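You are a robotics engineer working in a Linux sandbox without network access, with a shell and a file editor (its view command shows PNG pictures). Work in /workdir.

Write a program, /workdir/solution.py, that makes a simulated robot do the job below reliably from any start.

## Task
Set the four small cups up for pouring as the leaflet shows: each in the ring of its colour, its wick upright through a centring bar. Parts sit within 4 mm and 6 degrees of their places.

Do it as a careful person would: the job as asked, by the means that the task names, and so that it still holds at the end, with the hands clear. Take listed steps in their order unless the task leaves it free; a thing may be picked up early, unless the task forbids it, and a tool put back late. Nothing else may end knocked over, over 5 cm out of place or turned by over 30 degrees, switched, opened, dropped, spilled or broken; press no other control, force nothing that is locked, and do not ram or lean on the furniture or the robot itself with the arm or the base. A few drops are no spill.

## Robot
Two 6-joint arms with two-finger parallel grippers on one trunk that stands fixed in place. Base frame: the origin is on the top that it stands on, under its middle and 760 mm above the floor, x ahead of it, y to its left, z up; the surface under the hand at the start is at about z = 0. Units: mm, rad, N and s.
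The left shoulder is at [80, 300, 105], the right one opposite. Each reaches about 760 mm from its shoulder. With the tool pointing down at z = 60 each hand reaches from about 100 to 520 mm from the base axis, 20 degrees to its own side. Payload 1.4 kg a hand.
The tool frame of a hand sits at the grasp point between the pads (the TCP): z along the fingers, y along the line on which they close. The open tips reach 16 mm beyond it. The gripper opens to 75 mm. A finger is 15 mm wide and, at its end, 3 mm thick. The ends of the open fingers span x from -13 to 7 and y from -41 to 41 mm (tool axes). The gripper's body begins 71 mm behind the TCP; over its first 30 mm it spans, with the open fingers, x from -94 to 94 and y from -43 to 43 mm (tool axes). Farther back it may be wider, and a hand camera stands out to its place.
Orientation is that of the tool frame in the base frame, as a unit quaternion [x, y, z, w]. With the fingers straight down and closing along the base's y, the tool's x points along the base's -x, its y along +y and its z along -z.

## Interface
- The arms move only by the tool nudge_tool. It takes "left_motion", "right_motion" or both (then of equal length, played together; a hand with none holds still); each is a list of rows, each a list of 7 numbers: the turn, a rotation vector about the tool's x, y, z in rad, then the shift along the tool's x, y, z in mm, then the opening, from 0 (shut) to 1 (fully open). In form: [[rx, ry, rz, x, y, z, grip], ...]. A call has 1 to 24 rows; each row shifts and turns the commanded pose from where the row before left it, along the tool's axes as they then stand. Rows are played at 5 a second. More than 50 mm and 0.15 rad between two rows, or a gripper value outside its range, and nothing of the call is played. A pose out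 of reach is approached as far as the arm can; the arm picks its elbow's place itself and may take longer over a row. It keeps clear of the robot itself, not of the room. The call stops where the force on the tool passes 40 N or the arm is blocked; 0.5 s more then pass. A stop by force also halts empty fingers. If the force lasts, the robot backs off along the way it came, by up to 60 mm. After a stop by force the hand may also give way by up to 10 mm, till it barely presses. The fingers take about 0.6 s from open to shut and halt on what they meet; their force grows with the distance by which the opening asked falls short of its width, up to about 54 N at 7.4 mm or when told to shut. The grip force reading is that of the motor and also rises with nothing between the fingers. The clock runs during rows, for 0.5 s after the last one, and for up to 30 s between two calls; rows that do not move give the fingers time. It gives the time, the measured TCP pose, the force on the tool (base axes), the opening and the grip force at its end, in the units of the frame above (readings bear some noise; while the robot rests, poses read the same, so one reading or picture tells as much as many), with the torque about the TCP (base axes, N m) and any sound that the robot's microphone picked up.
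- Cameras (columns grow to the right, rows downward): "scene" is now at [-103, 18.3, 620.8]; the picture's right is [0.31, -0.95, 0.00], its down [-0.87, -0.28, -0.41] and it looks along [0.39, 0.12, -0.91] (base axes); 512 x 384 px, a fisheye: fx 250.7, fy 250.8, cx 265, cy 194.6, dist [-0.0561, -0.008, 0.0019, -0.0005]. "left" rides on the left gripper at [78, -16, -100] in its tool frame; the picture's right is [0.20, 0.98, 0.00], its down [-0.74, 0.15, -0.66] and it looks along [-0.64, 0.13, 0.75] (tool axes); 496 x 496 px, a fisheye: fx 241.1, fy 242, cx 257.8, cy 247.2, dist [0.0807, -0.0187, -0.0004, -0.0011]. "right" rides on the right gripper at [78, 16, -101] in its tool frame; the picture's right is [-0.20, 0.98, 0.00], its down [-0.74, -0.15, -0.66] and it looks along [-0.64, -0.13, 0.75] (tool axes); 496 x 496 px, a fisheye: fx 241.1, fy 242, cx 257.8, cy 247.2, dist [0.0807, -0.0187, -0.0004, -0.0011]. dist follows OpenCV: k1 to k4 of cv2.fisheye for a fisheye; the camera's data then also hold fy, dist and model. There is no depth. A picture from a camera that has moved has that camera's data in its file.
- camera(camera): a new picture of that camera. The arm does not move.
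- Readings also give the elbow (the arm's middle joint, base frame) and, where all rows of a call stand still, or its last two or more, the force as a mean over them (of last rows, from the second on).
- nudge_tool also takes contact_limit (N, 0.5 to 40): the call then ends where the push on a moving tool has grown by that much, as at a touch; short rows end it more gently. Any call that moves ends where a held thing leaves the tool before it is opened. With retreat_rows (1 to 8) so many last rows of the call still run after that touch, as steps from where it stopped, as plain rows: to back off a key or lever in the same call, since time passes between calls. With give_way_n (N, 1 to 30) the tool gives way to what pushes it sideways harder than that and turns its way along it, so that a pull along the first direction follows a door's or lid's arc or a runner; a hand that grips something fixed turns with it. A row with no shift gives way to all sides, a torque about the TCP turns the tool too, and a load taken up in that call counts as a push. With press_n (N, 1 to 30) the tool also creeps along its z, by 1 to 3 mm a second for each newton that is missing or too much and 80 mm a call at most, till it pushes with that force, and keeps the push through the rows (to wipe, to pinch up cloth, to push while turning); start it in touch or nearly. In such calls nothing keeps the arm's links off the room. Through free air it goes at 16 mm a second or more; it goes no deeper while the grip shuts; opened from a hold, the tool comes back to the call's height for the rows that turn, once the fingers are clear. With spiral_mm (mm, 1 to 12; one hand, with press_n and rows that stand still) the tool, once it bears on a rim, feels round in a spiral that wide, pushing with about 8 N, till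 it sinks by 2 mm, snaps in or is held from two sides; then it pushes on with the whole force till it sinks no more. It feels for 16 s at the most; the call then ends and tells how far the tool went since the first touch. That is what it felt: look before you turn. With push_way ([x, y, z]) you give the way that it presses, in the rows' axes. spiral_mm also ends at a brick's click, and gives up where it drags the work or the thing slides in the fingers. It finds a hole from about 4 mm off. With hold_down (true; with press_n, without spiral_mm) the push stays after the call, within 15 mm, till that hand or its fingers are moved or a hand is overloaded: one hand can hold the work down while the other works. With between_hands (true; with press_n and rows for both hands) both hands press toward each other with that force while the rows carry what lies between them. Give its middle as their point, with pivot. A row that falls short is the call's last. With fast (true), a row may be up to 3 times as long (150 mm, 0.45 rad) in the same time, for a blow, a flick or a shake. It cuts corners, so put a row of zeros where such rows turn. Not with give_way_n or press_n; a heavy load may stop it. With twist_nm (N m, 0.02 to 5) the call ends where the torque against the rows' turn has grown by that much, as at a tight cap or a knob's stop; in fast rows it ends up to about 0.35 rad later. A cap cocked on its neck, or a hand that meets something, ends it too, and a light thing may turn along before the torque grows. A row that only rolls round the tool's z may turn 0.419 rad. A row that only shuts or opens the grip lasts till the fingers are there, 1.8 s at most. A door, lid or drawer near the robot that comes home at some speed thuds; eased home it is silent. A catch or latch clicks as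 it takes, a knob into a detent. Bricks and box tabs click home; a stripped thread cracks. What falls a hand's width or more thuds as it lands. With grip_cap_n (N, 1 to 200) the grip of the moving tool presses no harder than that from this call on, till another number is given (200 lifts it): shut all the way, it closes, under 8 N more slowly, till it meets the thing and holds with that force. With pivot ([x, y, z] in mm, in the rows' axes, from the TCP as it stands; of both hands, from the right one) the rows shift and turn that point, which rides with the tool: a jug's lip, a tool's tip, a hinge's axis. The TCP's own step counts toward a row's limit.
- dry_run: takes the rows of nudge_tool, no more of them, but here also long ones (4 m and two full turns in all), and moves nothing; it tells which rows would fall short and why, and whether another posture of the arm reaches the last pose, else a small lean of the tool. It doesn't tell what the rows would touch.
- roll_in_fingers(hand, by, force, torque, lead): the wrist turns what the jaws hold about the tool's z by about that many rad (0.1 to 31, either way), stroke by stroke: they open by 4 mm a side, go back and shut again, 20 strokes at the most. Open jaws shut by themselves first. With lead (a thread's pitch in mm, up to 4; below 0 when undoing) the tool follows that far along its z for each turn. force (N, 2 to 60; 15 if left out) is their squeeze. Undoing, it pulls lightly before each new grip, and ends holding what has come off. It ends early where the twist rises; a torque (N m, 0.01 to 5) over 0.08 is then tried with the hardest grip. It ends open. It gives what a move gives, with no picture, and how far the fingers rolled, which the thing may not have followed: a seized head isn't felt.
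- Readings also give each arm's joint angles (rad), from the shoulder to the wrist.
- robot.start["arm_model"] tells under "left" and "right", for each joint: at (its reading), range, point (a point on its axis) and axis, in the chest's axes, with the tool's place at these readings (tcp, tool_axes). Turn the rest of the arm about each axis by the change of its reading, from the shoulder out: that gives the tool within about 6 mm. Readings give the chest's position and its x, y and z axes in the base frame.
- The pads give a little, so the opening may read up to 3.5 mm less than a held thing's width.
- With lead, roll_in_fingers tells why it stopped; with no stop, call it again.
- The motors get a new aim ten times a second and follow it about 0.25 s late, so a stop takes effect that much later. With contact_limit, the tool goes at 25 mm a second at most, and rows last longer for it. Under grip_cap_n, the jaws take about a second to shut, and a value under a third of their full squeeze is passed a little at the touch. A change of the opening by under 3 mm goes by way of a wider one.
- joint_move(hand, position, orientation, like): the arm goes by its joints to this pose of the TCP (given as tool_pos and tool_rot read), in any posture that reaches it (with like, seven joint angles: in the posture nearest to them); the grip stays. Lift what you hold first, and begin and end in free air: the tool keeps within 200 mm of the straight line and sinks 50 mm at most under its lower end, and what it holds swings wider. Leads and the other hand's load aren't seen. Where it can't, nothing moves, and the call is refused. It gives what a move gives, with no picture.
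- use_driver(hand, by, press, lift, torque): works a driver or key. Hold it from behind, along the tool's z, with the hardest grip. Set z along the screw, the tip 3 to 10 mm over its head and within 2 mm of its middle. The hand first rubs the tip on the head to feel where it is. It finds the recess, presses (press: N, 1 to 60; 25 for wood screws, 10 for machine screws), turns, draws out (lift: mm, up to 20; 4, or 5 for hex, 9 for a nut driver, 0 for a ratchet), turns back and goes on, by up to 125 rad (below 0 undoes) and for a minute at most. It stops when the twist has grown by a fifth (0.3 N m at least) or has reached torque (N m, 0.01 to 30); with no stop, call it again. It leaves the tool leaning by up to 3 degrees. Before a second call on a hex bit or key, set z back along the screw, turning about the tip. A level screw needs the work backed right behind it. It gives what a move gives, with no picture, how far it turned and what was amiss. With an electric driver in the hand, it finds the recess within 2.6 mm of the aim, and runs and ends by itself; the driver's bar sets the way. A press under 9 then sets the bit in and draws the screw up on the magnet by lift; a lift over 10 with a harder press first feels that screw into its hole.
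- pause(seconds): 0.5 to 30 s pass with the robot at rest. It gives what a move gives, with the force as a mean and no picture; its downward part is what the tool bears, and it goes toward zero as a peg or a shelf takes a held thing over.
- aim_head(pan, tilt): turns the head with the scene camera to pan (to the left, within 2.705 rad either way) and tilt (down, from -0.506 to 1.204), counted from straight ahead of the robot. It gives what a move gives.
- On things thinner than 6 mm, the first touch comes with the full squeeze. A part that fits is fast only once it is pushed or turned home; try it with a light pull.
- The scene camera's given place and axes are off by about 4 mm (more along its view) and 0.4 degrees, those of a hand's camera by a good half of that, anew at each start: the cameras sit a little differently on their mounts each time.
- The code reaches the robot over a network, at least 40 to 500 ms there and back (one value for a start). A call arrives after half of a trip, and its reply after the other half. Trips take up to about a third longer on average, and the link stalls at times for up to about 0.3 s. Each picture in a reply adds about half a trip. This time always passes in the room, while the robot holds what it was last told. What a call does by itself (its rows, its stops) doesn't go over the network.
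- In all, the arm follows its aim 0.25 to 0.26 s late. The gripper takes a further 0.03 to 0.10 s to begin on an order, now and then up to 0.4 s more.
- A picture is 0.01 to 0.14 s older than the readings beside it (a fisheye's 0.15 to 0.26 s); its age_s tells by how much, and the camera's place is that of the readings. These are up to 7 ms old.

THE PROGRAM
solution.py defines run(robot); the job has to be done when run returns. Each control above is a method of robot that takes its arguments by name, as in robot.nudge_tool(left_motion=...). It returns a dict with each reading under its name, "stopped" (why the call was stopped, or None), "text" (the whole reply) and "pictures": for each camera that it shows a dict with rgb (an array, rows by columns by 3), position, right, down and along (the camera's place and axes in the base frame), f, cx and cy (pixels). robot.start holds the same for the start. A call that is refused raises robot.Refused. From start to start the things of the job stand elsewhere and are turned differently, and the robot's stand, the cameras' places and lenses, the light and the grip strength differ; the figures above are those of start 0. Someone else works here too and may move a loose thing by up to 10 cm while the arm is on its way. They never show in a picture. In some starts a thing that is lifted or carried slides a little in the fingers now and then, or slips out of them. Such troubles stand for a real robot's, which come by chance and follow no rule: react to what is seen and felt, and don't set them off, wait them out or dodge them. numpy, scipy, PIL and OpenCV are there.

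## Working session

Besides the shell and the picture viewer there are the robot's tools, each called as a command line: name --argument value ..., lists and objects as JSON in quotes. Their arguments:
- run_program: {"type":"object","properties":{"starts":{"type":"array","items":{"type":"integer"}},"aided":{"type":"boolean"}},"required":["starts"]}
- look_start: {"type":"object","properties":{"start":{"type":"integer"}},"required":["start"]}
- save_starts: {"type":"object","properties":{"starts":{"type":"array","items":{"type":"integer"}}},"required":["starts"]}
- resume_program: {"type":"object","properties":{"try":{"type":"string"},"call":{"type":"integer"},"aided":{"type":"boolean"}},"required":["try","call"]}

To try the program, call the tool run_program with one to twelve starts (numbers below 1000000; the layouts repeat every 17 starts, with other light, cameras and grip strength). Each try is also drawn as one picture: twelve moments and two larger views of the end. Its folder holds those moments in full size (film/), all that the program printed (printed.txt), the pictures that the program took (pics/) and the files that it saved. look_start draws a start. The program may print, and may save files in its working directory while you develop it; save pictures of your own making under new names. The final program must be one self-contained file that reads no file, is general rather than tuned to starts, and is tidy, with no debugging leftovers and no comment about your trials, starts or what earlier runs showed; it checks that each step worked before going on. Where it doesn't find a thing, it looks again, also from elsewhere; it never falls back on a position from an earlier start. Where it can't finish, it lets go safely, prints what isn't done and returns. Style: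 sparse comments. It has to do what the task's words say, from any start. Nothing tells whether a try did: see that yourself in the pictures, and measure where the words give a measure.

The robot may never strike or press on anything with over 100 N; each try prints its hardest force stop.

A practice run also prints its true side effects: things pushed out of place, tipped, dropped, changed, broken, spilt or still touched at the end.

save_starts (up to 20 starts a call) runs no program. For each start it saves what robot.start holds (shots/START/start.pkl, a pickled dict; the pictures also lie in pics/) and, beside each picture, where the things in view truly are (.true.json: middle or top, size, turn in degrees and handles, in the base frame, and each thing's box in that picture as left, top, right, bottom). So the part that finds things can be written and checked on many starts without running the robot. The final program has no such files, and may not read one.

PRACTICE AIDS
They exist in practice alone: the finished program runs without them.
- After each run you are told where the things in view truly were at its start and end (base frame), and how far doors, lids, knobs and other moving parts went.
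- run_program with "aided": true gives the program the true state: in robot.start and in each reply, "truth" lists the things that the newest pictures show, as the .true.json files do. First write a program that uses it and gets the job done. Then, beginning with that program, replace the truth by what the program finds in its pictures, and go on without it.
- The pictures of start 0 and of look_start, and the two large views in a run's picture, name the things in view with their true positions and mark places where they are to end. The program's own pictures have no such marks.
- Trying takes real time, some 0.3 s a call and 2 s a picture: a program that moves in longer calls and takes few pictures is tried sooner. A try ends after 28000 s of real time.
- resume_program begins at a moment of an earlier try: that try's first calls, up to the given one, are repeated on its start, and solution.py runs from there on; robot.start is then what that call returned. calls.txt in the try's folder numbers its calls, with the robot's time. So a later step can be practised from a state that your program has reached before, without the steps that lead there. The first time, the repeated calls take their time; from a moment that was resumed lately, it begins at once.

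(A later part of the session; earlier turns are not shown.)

```bash
cd /workdir; cat src/d_arm.py src/e_room.py
```

```text
# ---------------------------------------------------------------- arms

class Setback(Exception):
    """A step did not work; the job goes on from what the cameras show."""


class Arm:
    """An arm whose readings are corrected by a calibration and whose commands run ahead of its friction."""

    def __init__(self, robot, hand):
        self.robot, self.hand = robot, hand
        self.chain = Chain(robot.start, hand)
        self.mount = MOUNTS[hand]
        self.errors = np.array([np.zeros(6), np.zeros(6), GIVE])
        self.gains = np.array([-np.ones(6), np.ones(6)])
        self.opening = FULL
        self.read(robot.start)
        self.command = self.reading
        self.home = self.chain.inverse(tool_pose(self.chain.base + [20, 250 * SIDE[hand], 215], 85 * SIDE[hand], 20))
        self.other = None

    def read(self, reply):
        self.reading = np.array(reply[self.hand + "_joint angles"])[JOINTS]
        self.width = reply[self.hand + "_width"]

    def load(self, q):
        T, points, axes = self.chain.links(q)
        return dot(np.cross(apply(T, [-30, 0, -110])[..., None, :] - points, -Z), axes) / 400

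    def bend(self, q, errors=None):
        """True joint angles minus the motors' ones: an offset and a sag under the hand's weight."""
        offset, sag, _ = self.errors if errors is None else errors
        return offset + sag * self.load(q)

    def motors_for(self, q):
        return q - self.bend(q - self.bend(q))

    @property
    def motors(self):
        return self.reading + self.errors[2] * (self.command - self.reading)

    @property
    def joints(self):
        return self.motors + self.bend(self.motors)

    @property
    def tool(self):
        return self.chain.forward(self.joints)

    @property
    def holds(self):
        return self.width > self.opening + 0.7

    def solve(self, T):
        """Joint angles for tool poses, and their margin to the limits, a stretched elbow and the upper arm."""
        chain = self.chain
        q = chain.inverse(T)
        swing = turn(chain.axis[0], np.degrees(np.nan_to_num(q[..., 0]) - chain.zero[0]))
        lift = turn(chain.axis[1], np.degrees(np.nan_to_num(q[..., 1]) - chain.zero[1]))
        upper = unit(spin(swing @ lift, chain.point[2] - chain.point[1]))
        camera = apply(T, self.mount[:3, 3] - 10 * Z) - chain.base - spin(swing, chain.point[1] - chain.base)
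        gap = np.linalg.norm(camera - upper * np.maximum(dot(camera, upper), 0)[..., None], axis=-1)
        return q, np.min([chain.margin(q - self.errors[0]) - 0.04, chain.margin(q), np.nan_to_num(q[..., 2]) - 0.42,
                          (gap - 58) / 100], 0)

    def outline(self, q):
        """Convex parts that cover the whole arm."""
        T, points, _ = self.chain.links(q)
        points[0] = self.chain.base
        ball = 52 * unit(box((-1, -1, -1), (1, 1, 1), 1))
        links = [np.vstack([a + ball, b + ball]) for a, b in zip(points, points[1:])]
        return links + [apply(T, P) for P in hand_parts(self.hand, self.width)]

    def play(self, rows, **options):
        for first in range(0, len(rows), 24):
            reply = self.robot.nudge_tool(**{self.hand + "_motion": rows[first:first + 24]}, **options)
            self.read(reply)
            if reply["stopped"]:
                self.command = self.reading
                raise Setback(f"the {self.hand} arm stopped: {reply['stopped']}")

    def grip(self, *openings, **options):
        self.opening = openings[-1]
        self.play([[0] * 6 + [float(opening / FULL)] for opening in openings], **options)

    def spaced(self, path, step):
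        """Joint angles along a path, about step mm apart and closer at its ends."""
        T = self.chain.forward(path)
        lengths = np.maximum(np.linalg.norm(np.diff(T[:, :3, 3], axis=0), axis=1),
                             330 * np.abs(np.diff(path, axis=0)).max(1))
        way = np.r_[0, np.cumsum(lengths + 1e-6)]
        t = np.linspace(0, 1, int(np.ceil(way[-1] / step)) + 1)
        t = 0.4 * t + 0.6 * t * t * (3 - 2 * t)
        return np.stack([np.interp(t * way[-1], way, column) for column in path.T], 1)

    def move(self, *legs, opening=None):
        """Follows legs, each true joint angles and a step in mm a row, slowing between them."""
        at, lead, commands = self.motors, self.command - self.motors, [self.command]
        for path, step in legs:
            aims = self.spaced(np.vstack([at, self.motors_for(np.atleast_2d(path))]), step)
            moving = np.ptp(aims, axis=0) > 0.0012
            friction = LEAD[0] + LEAD[1] * np.abs(self.load(aims))
            lead = np.clip(lead, *0.6 * self.gains * friction[0])
            for i, way in enumerate(np.diff(aims, axis=0) * moving):
                lead = np.select([way < 0, way > 0], self.gains * friction[i + 1], lead)
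                commands += [at + np.clip(lead, *0.8 * self.gains * friction[0])] * (i == 0) + [aims[i + 1] + lead]
            at = aims[-1]
        self.opening = self.opening if opening is None else opening
        self.command = commands[-1]
        self.play(self.rows(commands + commands[-1:]))
        felt = np.clip((self.command - self.motors) / friction[-1], -1.9, 1.9)
        self.gains += 0.55 * (felt - self.gains) * [way < 0, way > 0]

    def rows(self, commands):
        rows = []
        for a, b in zip(commands, commands[1:]):
            for parts in range(1, 9):
                T = self.chain.forward(np.linspace(a, b, parts + 1))
                D = inv(T[:-1]) @ T[1:]
                steps = np.c_[rotvec(D), D[:, :3, 3], np.full(parts, self.opening / FULL)]
                if np.linalg.norm(steps[:, :3], axis=1).max() < 0.147 and np.linalg.norm(steps[:, 3:6], axis=1).max() < 49:
                    break
            rows += steps.tolist()
        return rows

    def line(self, target):
        """Joint angles on the straight way to a tool pose."""
        T = self.tool
        t = np.linspace(0, 1, 7)[1:, None]
        way = pose(t * rotvec(target @ inv(T))) @ pose(rotvec(T))
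        way[:, :3, 3] = T[:3, 3] + t * (target - T)[:3, 3]
        q, margin = self.solve(way)
        if margin.min() < -0.04:
            raise Setback(f"out of the {self.hand} arm's reach")
        return q

    def miss(self, target, point):
        return apply(self.tool, point) - apply(target, point)

    def aim(self, target, point, tolerance):
        """Small moves until a point of the tool is where the target pose puts it."""
        for _ in range(3):
            if np.linalg.norm(self.miss(target, point) * [1, 1, 0.6]) < tolerance:
                return
            self.move((self.line(target), 8))

    def rise(self, T, heights, way=Z, point=np.zeros(3), aside=0):
        """Joint angles above a tool pose, as far as the arm reaches; where it must, the tool leans out about a point."""
        leans = np.arange(0, 56, 1.5)
        side = np.cross(unit((T[:3, 3] - self.chain.base) * [1, 1, 0]), Z)
        q, margin = self.solve(shift(heights[:, None] * way + aside)[:, None] @ about(apply(T, point), turn(side, leans)) @ T)
        path, lean = [], 0
        for options, fits in zip(q, margin > np.minimum(heights / 600 - 0.02, 0.05)[:, None]):
            if not fits[lean:].any():
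                break
            lean += np.argmax(fits[lean:])
            path.append(options[lean])
        return np.reshape(path, (-1, 6))

    def look(self):
        view = View(self.robot.camera(camera=self.hand)["pictures"][self.hand], self.tool @ self.mount)
        return view, view.without([apply(self.tool, P) for P in hand_parts(self.hand, self.width)[:4]], 3)


def whitening(fit, eye):
    """Weighs a pose's error, taken in its own frame, by the spread of its fit and the sway of the camera."""
    axes = np.kron(np.eye(2), fit.T[:3, :3])
    sway = 0.0025 * np.vstack([np.cross(np.eye(3), fit.T[:3, 3] - eye).T, np.eye(3)])
    spread = 2 * inv(fit.information) + sway @ sway.T + np.diag([0.3] * 3 + [0] * 3)
    return np.linalg.cholesky(inv(axes.T @ spread @ axes)).T


def calibrate(arms, shots, jig):
    """Fits both arms' errors and the jig's pose to pictures of the jig.

    shots holds for each arm: readings, commands, and the jig's fit in the camera's frame with its whitening.
    """
    spread = np.r_[[0.04] * 6, 0.001, 0.015, 0.015, 0.035, 0.015, 0.005, 0.1, [0.04] * 3, 0.08, 0.08, [0.005] * 3, [0.6] * 3]

    def unpack(x):
        fitted = []
        for arm, v in zip(arms, x[3:].reshape(len(arms), -1) * spread):
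            fitted.append((arm.errors + v[:18].reshape(3, 6), about(12 * Z, pose(v[18:21], v[21:])) @ arm.mount))
        return shift([6 * x[0], 6 * x[1], 0]) @ jig @ turn(Z, 2 * x[2]), fitted

    def residuals(x):
        T, fitted = unpack(x)
        parts = [x]
        for arm, (errors, mount), own in zip(arms, fitted, shots):
            reading, command, seen, whiten = map(np.array, zip(*own))
            q = reading + errors[2] * (command - reading)
            miss = inv(T) @ arm.chain.forward(q + arm.bend(q, errors)) @ mount @ seen
            parts.append((whiten @ np.c_[miss[:, :3, 3], rotvec(miss)][..., None]).ravel())
        return np.concatenate(parts)

    result = least_squares(residuals, np.zeros(3 + len(arms) * len(spread)), loss="soft_l1", f_scale=3)
    jig, fitted = unpack(result.x)
    for arm, (errors, mount) in zip(arms, fitted):
        arm.errors, arm.mount = errors, mount
    return jig
# ---------------------------------------------------------------- height maps

CELL, CORNER, CELLS = 2.0, np.array([-200.0, -950.0]), np.array([500, 950])


def lookup(heights, P):
    i = np.clip(((P[..., :2] - CORNER) / CELL + 0.5).astype(int), 0, CELLS - 1)
    return heights[i[..., 0], i[..., 1]]


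def raster(parts):
    """A height map of convex parts, each painted over the earlier ones at the height of its top."""
    heights = np.zeros(CELLS, np.float32)
    for P in parts:
        outline = cv2.convexHull(np.int32(np.round((P[:, 1::-1] - CORNER[::-1]) / CELL * 16)))
        cv2.fillConvexPoly(heights, outline, float(P[:, 2].max()), shift=4)
    return heights


def disc(radius):
    return cv2.getStructuringElement(cv2.MORPH_ELLIPSE, (2 * radius + 1,) * 2)


def clutter_in(view, known):
    """How high unknown things may rise. The table is what no sharp edge in the view cuts off from a known thing."""
    view = view.without([thing.outline for thing in known], 4)
    smooth = np.log(cv2.medianBlur(cv2.morphologyEx(view.rgb, cv2.MORPH_CLOSE, disc(1)), 5) + 15)
    slope = np.hypot(*(np.linalg.norm(cv2.Sobel(smooth, -1, k, 1 - k), axis=-1) for k in (0, 1))) / 8
    edges = cv2.dilate(np.uint8((slope > 0.06) & (view.open > 0)), disc(5))
    regions = cv2.connectedComponents(1 - edges, connectivity=4)[1]
    u, v = np.int32(np.clip(view.project(np.array([thing.centre for thing in known])), 0, np.array(edges.shape[::-1]) - 1)).T
    odd = 1 - cv2.dilate(np.uint8(np.isin(regions, regions[v, u]) & (regions > 0)), disc(6))
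    odd = np.float32(cv2.morphologyEx(odd, cv2.MORPH_OPEN, disc(2)))
    P = grid(*[CORNER[k] + CELL * np.arange(0, CELLS[k], 2) for k in (0, 1)], [0])
    inside = [view.probe(odd, P + z * Z)[0] > 0.5 for z in range(0, 300, 15)]
    heights = 15 * np.cumprod(inside, 0).sum(0).reshape(CELLS // 2)
    return cv2.dilate(np.float32(heights).repeat(2, 0).repeat(2, 1), disc(3))


def way_up(T):
    """The direction nearest to straight up in which the fingers slide off what is between them."""
    return unit(Z - T[..., 2, 1, None] * T[..., :3, 1])


class Room:
    """What a hand has to keep clear of."""

    def __init__(self, parts, clutter):
        heights = raster(sorted(parts, key=lambda P: P[:, 2].max()))
        self.near, self.wide, self.far = (cv2.dilate(heights, disc(radius)) for radius in (1, 3, 8))
        self.clutter = clutter

    def intrusion(self, P):
        return (lookup(self.clutter, P) > np.maximum(P[..., 2], 0)).mean(-1)

    def rate(self, arm, tools, opening, hover, slant):
        """Costs of tool poses: infinite out of reach, in collision or with the jaws slanted by more than slant."""
        flat = tools.reshape(-1, 4, 4)
        costs = np.full(len(flat), np.inf)
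        fit = np.flatnonzero((flat[:, 2, 2] < -0.25) & (np.abs(flat[:, 2, 1]) < np.sin(np.radians(slant))))
        if len(fit):
            q, margin = arm.solve(flat[fit])
            margin = np.minimum(margin, arm.solve(shift(hover * way_up(flat[fit])) @ flat[fit])[1])
            fit, q, margin = fit[margin > 0], q[margin > 0], margin[margin > 0]
        parts = hand_parts(arm.hand, opening)
        fingers, hand = np.vstack(parts[:2]), np.vstack(parts[2:])
        for first in range(0, len(fit), 1000):
            some = slice(first, first + 1000)
            T = flat[fit[some]]
            P, Q = apply(T, fingers), apply(T, hand)
            gap = np.minimum((P[..., 2] - lookup(self.near, P)).min(1), (Q[..., 2] - lookup(self.wide, Q)).min(1) - 7)
            P = np.hstack([P, Q])
            beside = lookup(self.far, P)
            cost = (np.minimum(40 * (ramp(beside - P[..., 2], -12, 0) * (beside > BOARD_TOP + 3)).mean(1), 2.5)
                    + 30 * self.intrusion(P) + 2 * ramp(-gap, -1, 2) + 1.5 * ramp(-margin[some], -0.12, 0)
                    + (angle(T[:, :3, 2], -Z) / 42) ** 3 + 3 * np.abs(T[:, 2, 1]) + 0.25 * np.abs(q[some, 5]))
            costs[fit[some]] = np.where(gap > -2.5, cost, np.inf)
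        return costs.reshape(tools.shape[:-2])
```

```bash
cd /workdir; cat src/f_world.py
```

```text
# ---------------------------------------------------------------- what is where

class World:
    """The things of the job, where they were last seen, and the search for them in pictures."""

    def __init__(self, bases):
        self.rng = np.random.default_rng(0)
        self.bases = np.array(bases)
        self.jig, self.boards = Jig(), []
        self.cups, self.wicks, self.bars = [Cup(c) for c in RINGS], [Wick() for _ in RINGS], [Bar() for _ in RINGS]
        self.stages = self.cups, self.wicks, self.bars
        self.loose = self.cups + self.wicks + self.bars
        self.clutter = self.depth = np.zeros(CELLS, np.float32)
        self.held = None

    def known(self, *besides):
        return [thing for thing in (self.jig, *self.boards, *self.loose)
                if thing.T is not None and thing is not self.held and thing not in besides]

    def seated(self, ring):
        return [thing for thing in self.loose if thing.ring == ring]

    def place(self, thing, ring):
        return self.jig.T @ shift(self.jig.rings[ring] + thing.place)

    def off_place(self, thing, ring):
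        return np.linalg.norm(thing.centre - apply(self.place(thing, ring), thing.middle))

    def on_jig(self, thing):
        return (np.abs(apply(inv(self.jig.T), thing.centre)[:2]) < JIG_HALF).all()

    def in_cup(self, thing):
        return thing in self.wicks and any(cup.ring and self.off_place(thing, cup.ring) < CUP_MOUTH for cup in self.cups)

    def move_jig(self, T):
        for thing in self.known(self.jig, *self.boards):
            if self.on_jig(thing):
                thing.T = T @ inv(self.jig.T) @ thing.T
        self.jig.T = T

    def map_clutter(self, view):
        self.clutter = clutter_in(view, self.known())
        self.depth = CELL * cv2.distanceTransform(np.uint8(self.clutter > 0), cv2.DIST_L2, 3)

    def settler(self, thing):
        """A function that lowers or lifts poses of a thing until it touches what is below."""
        parts = []
        if thing in self.loose:
            parts = [slab.outline for slab in (*self.boards, self.jig)]
            parts += [apply(self.jig.T, at + circle(16) * (POCKET_R + 2) - POCKET * Z) for at in self.jig.rings.values()]
            for cup in self.cups:
                if cup.ring and cup is not thing:
                    parts += [cup.outline, apply(cup.T, circle(16) * (CUP_MOUTH - 4) + CUP_FLOOR * Z)]
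        ground = raster(parts)

        def settle(T):
            P = apply(T, thing.hull)
            return shift((lookup(ground, P) - P[..., 2]).max(-1)[..., None] * Z) @ T
        return settle

    def toward(self, thing, view):
        """A view without what stands between the camera and a thing."""
        far = np.linalg.norm(thing.centre - view.eye) if thing in self.loose else np.inf
        others = [other for other in self.known(thing) if other.sure and other.outline[:, 2].max() > thing.outline[:, 2].min() + 3]
        around = [other for other in others if np.linalg.norm((other.centre - thing.centre)[:2]) < 20 and far < np.inf]
        view = view.without([other.outline for other in others
                             if other not in around and np.linalg.norm(other.centre - view.eye) < far])
        view.holes = [(apply(self.jig.T, at), POCKET_R + 1) for at in self.jig.rings.values()] * (thing in self.cups)
        if thing in self.wicks:
            view = view.without([apply(other.T, P) for other in around if other in self.cups for P in Cup.bead], 1)
            view.holes = [(apply(other.T, CUP_H * Z), CUP_MOUTH - 1) for other in around if other in self.cups]
            view.holes += [(apply(other.T, BAR_H * Z), 5) for other in around if other in self.bars]
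        if thing in self.cups:
            view = view.without([other.outline for other in around if other in self.bars])
        return view

    def refine(self, thing, views, T):
        """The edge fit of a resting thing, tried again level if it is nearly so."""
        fit = fit_one(thing, views, T, np.array([8, 8, 2.5, 4, 4, 6]))
        ups = thing.rests[:, 2, :3] if isinstance(thing, Bar) else thing.rests[:1, 2, :3]
        up = ups[np.argmin(angle(ups, fit.T[2, :3]))]
        if angle(up, fit.T[2, :3]) < 4.5:
            level = about(apply(fit.T, thing.middle), align(spin(fit.T, up), Z)) @ fit.T
            settled = self.settler(thing)(level)
            level = settled if abs(settled[2, 3] - level[2, 3]) < 5 else level
            return fit_one(thing, views, level, np.array([6, 6, 1.5, 0.5, 0.5, 5]), reaches=(4, 3, 2, 2))
        return fit

    def plausible(self, P):
        """Whether loose things can be at these points: within reach, and neither on the robot nor deep in clutter."""
        reach = np.linalg.norm(P[..., None, :] - self.bases, axis=-1).min(-1)
        return (reach < 580) & (reach > 55) & (np.linalg.norm(P[..., :2], axis=-1) > 55) & (lookup(self.depth, P) < 60)

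    def candidates(self, thing, view, near, radius):
        """Distinct poses at which a thing may lie, with their scores, best first."""
        settle = self.settler(thing)
        T = propose(thing, view, near, radius, self.rng, settle, 12000)
        if thing in self.loose:
            T = T[self.plausible(apply(T, thing.middle))]
        if not len(T):
            return []
        T, scores = climb(thing, [view], T, thing.spread, self.rng, settle)
        centres, found = apply(T, thing.middle), []
        for i in range(len(T)):
            if all(np.linalg.norm(centres[i] - centres[j]) > 12 or abs(T[i, :3, 2] @ T[j, :3, 2]) < 0.9 for j in found):
                found.append(i)
        return [(T[i], scores[i]) for i in found]

    def search(self, thing, view, near, radius):
        """Looks for a loose thing round a point, leaving out those that are accounted for."""
        others = [other for other in self.known(thing) if other.sure]
        view = view.without([other.outline for other in others if not (thing in self.wicks and other in self.cups)])
        view.holes = [(apply(cup.T, CUP_H * Z), CUP_MOUTH - 3) for cup in self.cups if cup.ring and thing in self.wicks]
        fits = [(self.refine(thing, [view], T), score) for T, score in self.candidates(thing, view, near, radius)[:5]
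                if score > thing.least_score]
        fits = [(fit.support + 0.5 * score, fit.T) for fit, score in fits 
                if fit.support > thing.least_support + 0.04 and fit.seen > 0.5 and self.plausible(apply(fit.T, thing.middle))]
        if fits:
            thing.T, thing.sure = max(fits, key=lambda fit: fit[0])[1], True
        return bool(fits)

    def nudged(self, thing, views, T):
        """The best coarse pose of a thing that lies as at T, up to a finger's width away."""
        x = self.rng.normal(size=(1500, 6)) * [7, 7, 2, 0.5, 0.5, 3]
        x[::3, 3:5] *= 30 if self.on_jig(thing) else 1
        tries = about(T[:3, 3], pose(np.radians(x[:, 3:]), x[:, :3])) @ T
        return climb(thing, views, tries, np.array([2, 2, 0.5, 1, 1, 2]), self.rng, keep=10, rounds=5)[0][0]

    def track(self, thing, *views, leeway=0.0):
        """Updates a thing that lies about where it was; says whether it does."""
        views = [self.toward(thing, view) for view in views]
        if thing in self.boards:
            fit = fit_one(thing, views, thing.T, np.array([4, 4, 0.5, 0.2, 0.2, 1]))
            good = fit.support > 0.4 and fit.seen > 0.25
        else:
            fit, other = (self.refine(thing, views, T) for T in (thing.T, self.nudged(thing, views, thing.T)))
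            if other.support > fit.support + 0.04:
                fit = other
            good = fit.support > thing.least_support - leeway and fit.seen > 0.45
        if good:
            thing.T = fit.T
        return good

    def track_jig(self, view):
        """Fits the jig with the cups that sit in it, and searches for it if it has been moved."""
        def attempt(T):
            sights = [(self.jig, np.eye(4), self.toward(self.jig, view))]
            sights += [(cup, inv(self.jig.T) @ self.place(cup, cup.ring), self.toward(cup, view)) for cup in self.cups if cup.ring]
            fit = fit_edges(sights, T, np.array([3, 3, 1.5, 0.4, 0.4, 1]))
            return fit.T if fit.support > 0.4 and fit.seen > 0.1 else None

        before = self.jig.T
        T = attempt(before)
        if T is None:
            for guess, _ in self.candidates(self.jig, view, before[:3, 3], 160)[:2]:
                self.move_jig(guess)
                T = attempt(guess) if T is None else T
        self.move_jig(before if T is None else T)
        return T is not None

    def shows(self, view, thing):
        upper = thing.outline[thing.outline[:, 2] >= thing.centre[2]]
        return np.linalg.norm(thing.centre - view.eye) < 350 and self.toward(thing, view).probe("pale", upper)[1].mean() > 0.5

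    def judge(self, thing, ring, views):
        """Whether views show a thing in its place in a ring, and a bar with the wick through it."""
        if self.off_place(thing, ring) > 3:
            thing.T = self.place(thing, ring)
        views = [view for view in views if self.shows(view, thing)][-thing.sides - 1:]
        if len(views) < thing.sides:
            return False
        thing.sure = self.track(thing, *views, leeway=0.07)
        miss = inv(self.place(thing, ring)) @ thing.T
        turned = thing in self.bars and abs(miss[1, 0]) > np.sin(np.radians(4.5))
        placed = thing.sure and self.off_place(thing, ring) < (5 if thing in self.cups else 3.2) and angle(miss[:3, 2], Z) < 4.5
        thing.ring = ring if placed and not turned else None
        if not thing.ring or thing not in self.bars:
            return bool(thing.ring)
        wick = min(self.wicks, key=lambda wick: self.off_place(wick, ring))
        T = shift((thing.centre - wick.centre) * [1, 1, 0]) @ wick.T
        stub = fit_one(wick, [self.toward(wick, view) for view in views], T, np.ones(6), reaches=(3, 2, 2))
        wick.ring = ring if stub.support > 0.35 else None
        return bool(wick.ring)

    def refresh(self, view, *besides):
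        """Updates the boards and the unplaced things that a view shows from close by."""
        for thing in self.boards + [thing for thing in self.known(*besides) if thing.sure and not self.on_jig(thing)]:
            if np.linalg.norm(thing.centre - view.eye) < 350 and view.probe("pale", thing.outline)[1].mean() > 0.3:
                self.track(thing, view)
```

```bash
cd /workdir; cat src/g_plan.py; cat dev/wrap.py; cat build.sh
```

```text
# ---------------------------------------------------------------- planning

Plan = namedtuple("Plan", "cost arm tool outcome final")
STAY_PRICE = 3.0


class Planner:
    """Chooses arms and grasps that take a thing to its place, if need be by way of stays on the boards."""

    def __init__(self, world, arms, thing, ring):
        self.world, self.arms, self.thing, self.ring = world, arms, thing, ring
        self.stays = None

    def room(self, arm, ring=None):
        besides = self.thing, *[other for other in self.world.seated(ring) if ring and isinstance(self.thing, Bar)]
        return room_for(arm, self.world, besides)

    def rate(self, arm, poses, grasps, releasing, ring=None):
        """Tool poses and their costs by pose, turn and grasp."""
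        tools = (poses[:, None] @ self.thing.turns)[:, :, None] @ grasps
        hover = self.thing.hover if ring else 30
        opening, slant = (self.thing.parting, 60) if releasing else (self.thing.opening, 21)
        return tools, self.room(arm, ring).rate(arm, tools, opening, min(hover, 45), slant)

    def finishing(self, arm, grasps):
        if self.ring is None:
            return np.full(len(grasps), np.inf)
        return self.rate(arm, self.world.place(self.thing, self.ring)[None], grasps, True, self.ring)[1].min((0, 1))

    def work_out_stays(self):
        """Poses to let go at, the resting poses they lead to, the cost from there on, and that of getting there."""
        thing, settle = self.thing, self.world.settler(self.thing)
        taken = self.room(self.arms[0]).far
        spots = np.vstack([apply(board.T, grid([-52, 0, 52], [-81, -27, 27, 81], [0])) for board in self.world.boards])
        spots = [spot for spot in spots if (lookup(taken, spot + grid(*[np.linspace(-36, 36, 7)] * 2, [0])) < BOARD_TOP + 3).all()]
        if not spots:
            raise Setback("no room on the boards")
        poses = shift(spots)[:, None, None] @ np.array(thing.stays) @ shift(-thing.middle)
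        releases, outcomes = np.swapaxes(settle(poses.reshape(-1, 2, 4, 4)), 0, 1)
        releases[:, 2, 3] += 5 * (angle(releases[:, :3, 2], outcomes[:, :3, 2]) > 1)
        leave, take = (np.array([self.rate(arm, T, thing.grasps, releasing)[1].min(1) for arm in self.arms])
                       for T, releasing in ((releases, True), (outcomes, False)))
        onward = np.array([self.finishing(arm, thing.grasps) for arm in self.arms])
        for _ in range(3):
            values = STAY_PRICE + (take + thing.prices + (onward[:, None] if self.ring else 0)).min((0, 2))
            onward = np.minimum(onward, (leave + values[:, None]).min(1))
        self.stays = releases, outcomes, values, onward

    def pick(self, like=None):
        """The best grasp of the thing as it lies, with a liking for that of an earlier plan."""
        thing, plans = self.thing, []
        for k, arm in enumerate(self.arms):
            tools, costs = self.rate(arm, thing.squared(thing.T)[None], thing.grasps, False)
            costs = costs + thing.prices + (self.stays[3][k] if self.stays else self.finishing(arm, thing.grasps))
            if like:
                costs += (arm is not like.arm) + np.minimum(np.linalg.norm(tools[..., :3, :3] - like.tool[:3, :3], axis=(-1, -2)) * 2, 1)
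            best = np.unravel_index(np.argmin(costs), costs.shape)
            plans.append(Plan(costs[best], arm, tools[best], None, False))
        plan = min(plans, key=lambda plan: plan.cost)
        if plan.cost > STAY_PRICE + 2 and not self.stays:
            self.work_out_stays()
            return self.pick(like)
        return plan

    def put(self, arm, seat, like=None):
        """The best tool pose to let go at, for a thing that sits in the fingers at seat."""
        options = [(self.world.place(self.thing, self.ring)[None],) * 2 + (np.zeros(1), self.ring)] if self.ring else []
        options += [(*self.stays[:3], None)] if self.stays else []
        plan = Plan(np.inf, arm, None, None, False)
        for releases, outcomes, values, ring in options:
            tools, costs = self.rate(arm, releases, inv(seat)[None], True, ring)
            costs = costs + values[:, None, None]
            if like:
                costs += np.minimum(np.linalg.norm((tools - like.tool)[..., :3, :] * [2, 2, 2, 0.02], axis=(-1, -2)), 1.5)
            best = np.unravel_index(np.argmin(costs), costs.shape)
            if costs[best] < plan.cost:
                plan = Plan(costs[best], arm, tools[best], outcomes[best[0]], bool(ring))
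        if plan.cost > STAY_PRICE + 2 and not self.stays:
            self.work_out_stays()
            return self.put(arm, seat, like)
        return plan


def room_for(arm, world, besides=()):
    """The room as one arm finds it: the things, the mast, both arms' bases and the other arm."""
    parts = [thing.outline for thing in world.known(*besides)] + arm.other.outline(arm.other.home)
    parts += [circle(16) * 32 + 600 * Z, circle(16) * 50 + 14 * Z]
    for base in world.bases:
        parts += [base + circle(16) * 38 + [8, 0, 140], base + box((-38, -102, 0), (38, 102, 8), 300)]
    return Room(parts, world.clutter)
# ================= development logging only
import pickle as _pk, time as _tm, traceback as _tb
CHEAT = True; MAXCALLS = 520
np.set_printoptions(precision=1, suppress=True, linewidth=200)
_L = dict(calls=[], looks=[], fits=[]); _S = dict(n=0, t=0, job=None, truth=None); _TR = []
_NAMES = {'small casting cup': Cup, 'short waxed wick': Wick, 'wick centring bar': Bar}
def _say(*a): _TR.append(f"[{_S['n']:3d} {_S['t']:5.0f}] " + ' '.join(map(str, a)))
def _strip(r):
    r = dict(r); r['pictures'] = {k: {a: b for a, b in p.items() if a != 'rgb'} for k, p in (r.get('pictures') or {}).items()}
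    return r
class _Spy:
    def __init__(s, robot): s.r = robot; s.start = robot.start; s.Refused = robot.Refused
    def __getattr__(s, name):
        f = getattr(s.r, name)
        def call(**k):
            if _S['n'] > MAXCALLS: raise RuntimeError('dev call limit')
            reply = f(**k); _S['n'] += 1; _S['t'] = reply.get('time_s', _S['t']) or 0
            if name == 'camera': _S['truth'] = reply.get('truth')
            _L['calls'].append((name, k, _strip(reply)))
            if reply.get('stopped'): _say('!! STOPPED', reply['stopped'])
            for line in reply.get('text', '').split('\n'):
                if any(w in line.lower() for w in ('sound', 'short', 'heard', 'thud')) and 'waxed' not in line: _say('!! TEXT', line[:200])
            return reply
        return call
def _tag(t):
    w = _S['job'].world
    return t.name if isinstance(t, (Cup, Jig)) else t.name + str([x for x in (w.wicks, w.bars, w.boards, [t]) if t in x][0].index(t))
def _vs(t, T=None):
    T = t.T if T is None else T
    if T is None: return ''
    c = apply(T, t.middle); s = f'at {c} tilt {angle(T[:3, 2], Z):.0f} yaw {heading(T[:3, 0]):.0f}'
    tr = [x for x in _S['truth'] or [] if _NAMES.get(x['name']) is type(t) or (isinstance(t, Jig) and x['name'] == 'pouring jig')]
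    if tr:
        x = min(tr, key=lambda x: np.linalg.norm(np.array(x['centre']) - c))
        s += f" | err {c - x['centre'] - (14 * Z if isinstance(t, Jig) else 0)} true tilt {x.get('tilt')} yaw {x.get('yaw')}"
    return s
def _snap():
    j = _S['job']; w = j.world
    return dict(jig=w.jig.T, boards=[b.T for b in w.boards], loose=[(t.T, t.sure, t.ring) for t in w.loose],
                held=w.loose.index(w.held) if w.held else None, seat=j.seat, taken=j.taken)
def _hook(cls, name, before=None, after=None):
    f = getattr(cls, name)
    def g(*a, **k):
        if before: before(*a, **k)
        r = f(*a, **k)
        if after: after(r, *a, **k)
        return r
    setattr(cls, name, g)
_fe = fit_edges
def fit_edges(*a, **k):
    r = _S['fit'] = _fe(*a, **k); _S.setdefault('all', []).append(r); return r
def _last(): f = _S.get('fit'); return f'sup {f.support:.2f} seen {f.seen:.2f}' if f else ''
def _desc(p):
    if p.cost == np.inf: return 'no plan'
    q, m = p.arm.solve(p.tool)
    return f"{p.arm.hand} c{p.cost:.1f} {p.tool[:3, 3]} lean {angle(p.tool[:3, 2], -Z):.0f} j6 {np.degrees(q[4]):.0f} j7 {np.degrees(q[5]):.0f} m{m:.2f} final={p.final}"
_search = World.search
def _cheat(s, t, view, near, radius):
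    if isinstance(t, Cup) or not _S['truth']: return _search(s, t, view, near, radius)
    for x in sorted([x for x in _S['truth'] if _NAMES.get(x['name']) is type(t)], key=lambda x: np.linalg.norm(x['centre'] - near)):
        c = np.array(x['centre'], float)
        if np.linalg.norm(c - view.eye) > 420 or any(o.sure and type(o) is type(t) and np.linalg.norm(o.centre - c) < 14 for o in s.known(t)): continue
        Ts = [shift(c) @ turn(Z, x['yaw']) @ turn(a, x['tilt']) @ shift(-t.middle) for a in ((X, -X, Y, -Y) if x['tilt'] > 2 else (X,))]
        t.T = Ts[0]; v = s.toward(t, view)
        f = max([s.refine(t, [v], s.nudged(t, [v], T)) for T in Ts], key=lambda f: f.support)
        t.T, t.sure = (f.T if np.linalg.norm(apply(f.T, t.middle) - c) < 14 else Ts[0]), True
        return True
    return False
if CHEAT: World.search = _cheat
_hook(Job, '__init__', after=lambda r, s, *a: _S.update(job=s))
_hook(Arm, 'look', after=lambda r, s: _L['looks'].append(dict(n=_S['n'], hand=s.hand, tool=s.tool, mount=s.mount, width=s.width, errors=s.errors, reading=s.reading, command=s.command, truth=_S['truth'], **_snap())))
_hook(Job, 'overview', after=lambda r, s: _L['looks'].append(dict(n=_S['n'], hand='scene', T=r.T, joints=[a.joints for a in s.arms], truth=_S['truth'], **_snap())))
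_hook(World, 'refine', after=lambda r, *a: _S.update(fit=max(r, _S.get('best') or r, key=lambda f: f.support), best=max(r, _S.get('best') or r, key=lambda f: f.support)))
_hook(World, 'track', before=lambda *a, **k: _S.update(best=None), after=lambda r, s, t, v, *a, **k: _say('   track', _tag(t), bool(r), _last(), _vs(t)))
_hook(World, 'search', after=lambda r, s, t, *a: _say('   search', _tag(t), r, _vs(t) if r else ''))
_hook(World, 'track_jig', after=lambda r, s, v: _say('   jig', r, _last(), _vs(s.jig)))
_hook(Job, 'feel', before=lambda *a: _S.update(all=[]), after=lambda r, s, arm, v: _say('   feel', 'sup', *[f'{f.support:.2f}' for f in _S['all']], f'w {arm.width:.1f} seat {s.seat[:3, 3]} z {s.seat[:3, 2] * 100}', _vs(s.world.held, arm.tool @ s.seat)))
_hook(Job, 'fetch', before=lambda s, pl, p: _say('FETCH', _tag(pl.thing), '->', pl.ring, _desc(p), _vs(pl.thing)))
_hook(Job, 'deliver', before=lambda s: _say('DELIVER'), after=lambda r, s: _say('  => ring', s.planner.thing.ring, 'in jig', apply(inv(s.world.jig.T), s.planner.thing.T[:3, 3])))
_hook(World, 'judge', after=lambda r, s, t, ring, v: _say('   judge', _tag(t), r, t.ring, len(v), 'in jig', apply(inv(s.place(t, ring)), t.centre) - t.middle, _last()))
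_hook(Job, 'approach', after=lambda p, *a: _say('  approached', _desc(p)))
_hook(Job, 'explore', before=lambda s, w, *a: _say('EXPLORE', [_tag(t) for t in w if not t.sure]) if not all(t.sure for t in w) else 0)
_hook(Job, 'recover', before=lambda s, *a: _say('RECOVER', _tb.format_exc().strip().split('\n')[-1]))
_hook(Job, 'calibrate', after=lambda r, s: _say('CALIBRATED', _vs(s.world.jig), '\n', *[a.errors * 1000 for a in s.arms]))
_hook(Arm, 'aim', after=lambda r, s, T, p, *a, **k: _say('   aimed', s.miss(T, p)))
_hook(Arm, 'grip', after=lambda r, s, *a, **k: _say('   grip', round(a[0]), f'w {s.width:.1f}', 'f', _L['calls'][-1][2].get(s.hand + '_gripper_force')))
_run = run; _print = print
def print(*a): _say('PRINT', *a); _S['last'] = a
def run(robot):
    t0 = _tm.process_time()
    try: _run(_Spy(robot))
    except BaseException: _print(_tb.format_exc()[-(30 if _S['n'] > MAXCALLS else 900):])
    _print(*_S.get('last', ''))
    _say('END cpu', _tm.process_time() - t0)
    _L['start'] = _strip(robot.start); _L['end'] = _snap(); _L['clutter'] = np.uint8(_S['job'].world.clutter / 15)
    _pk.dump(_L, open('log.pkl', 'wb')); open('trace.txt', 'w').write('\n'.join(_TR) + '\n')
#!/bin/bash
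# ./build.sh [final]  -> solution.py ; always refreshes dev/lib.py
cd /workdir
python - "$1" <<'P'
import glob,sys
s="\n\n\n".join(open(f).read().strip("\n") for f in sorted(glob.glob("src/?_*.py")))+"\n"
open("dev/lib.py","w").write(s)
if sys.argv[1]=="final": open("solution.py","w").write(s)
elif sys.argv[1]=="dev": open("solution.py","w").write(s+"\n\n"+open("dev/wrap.py").read())
P
```

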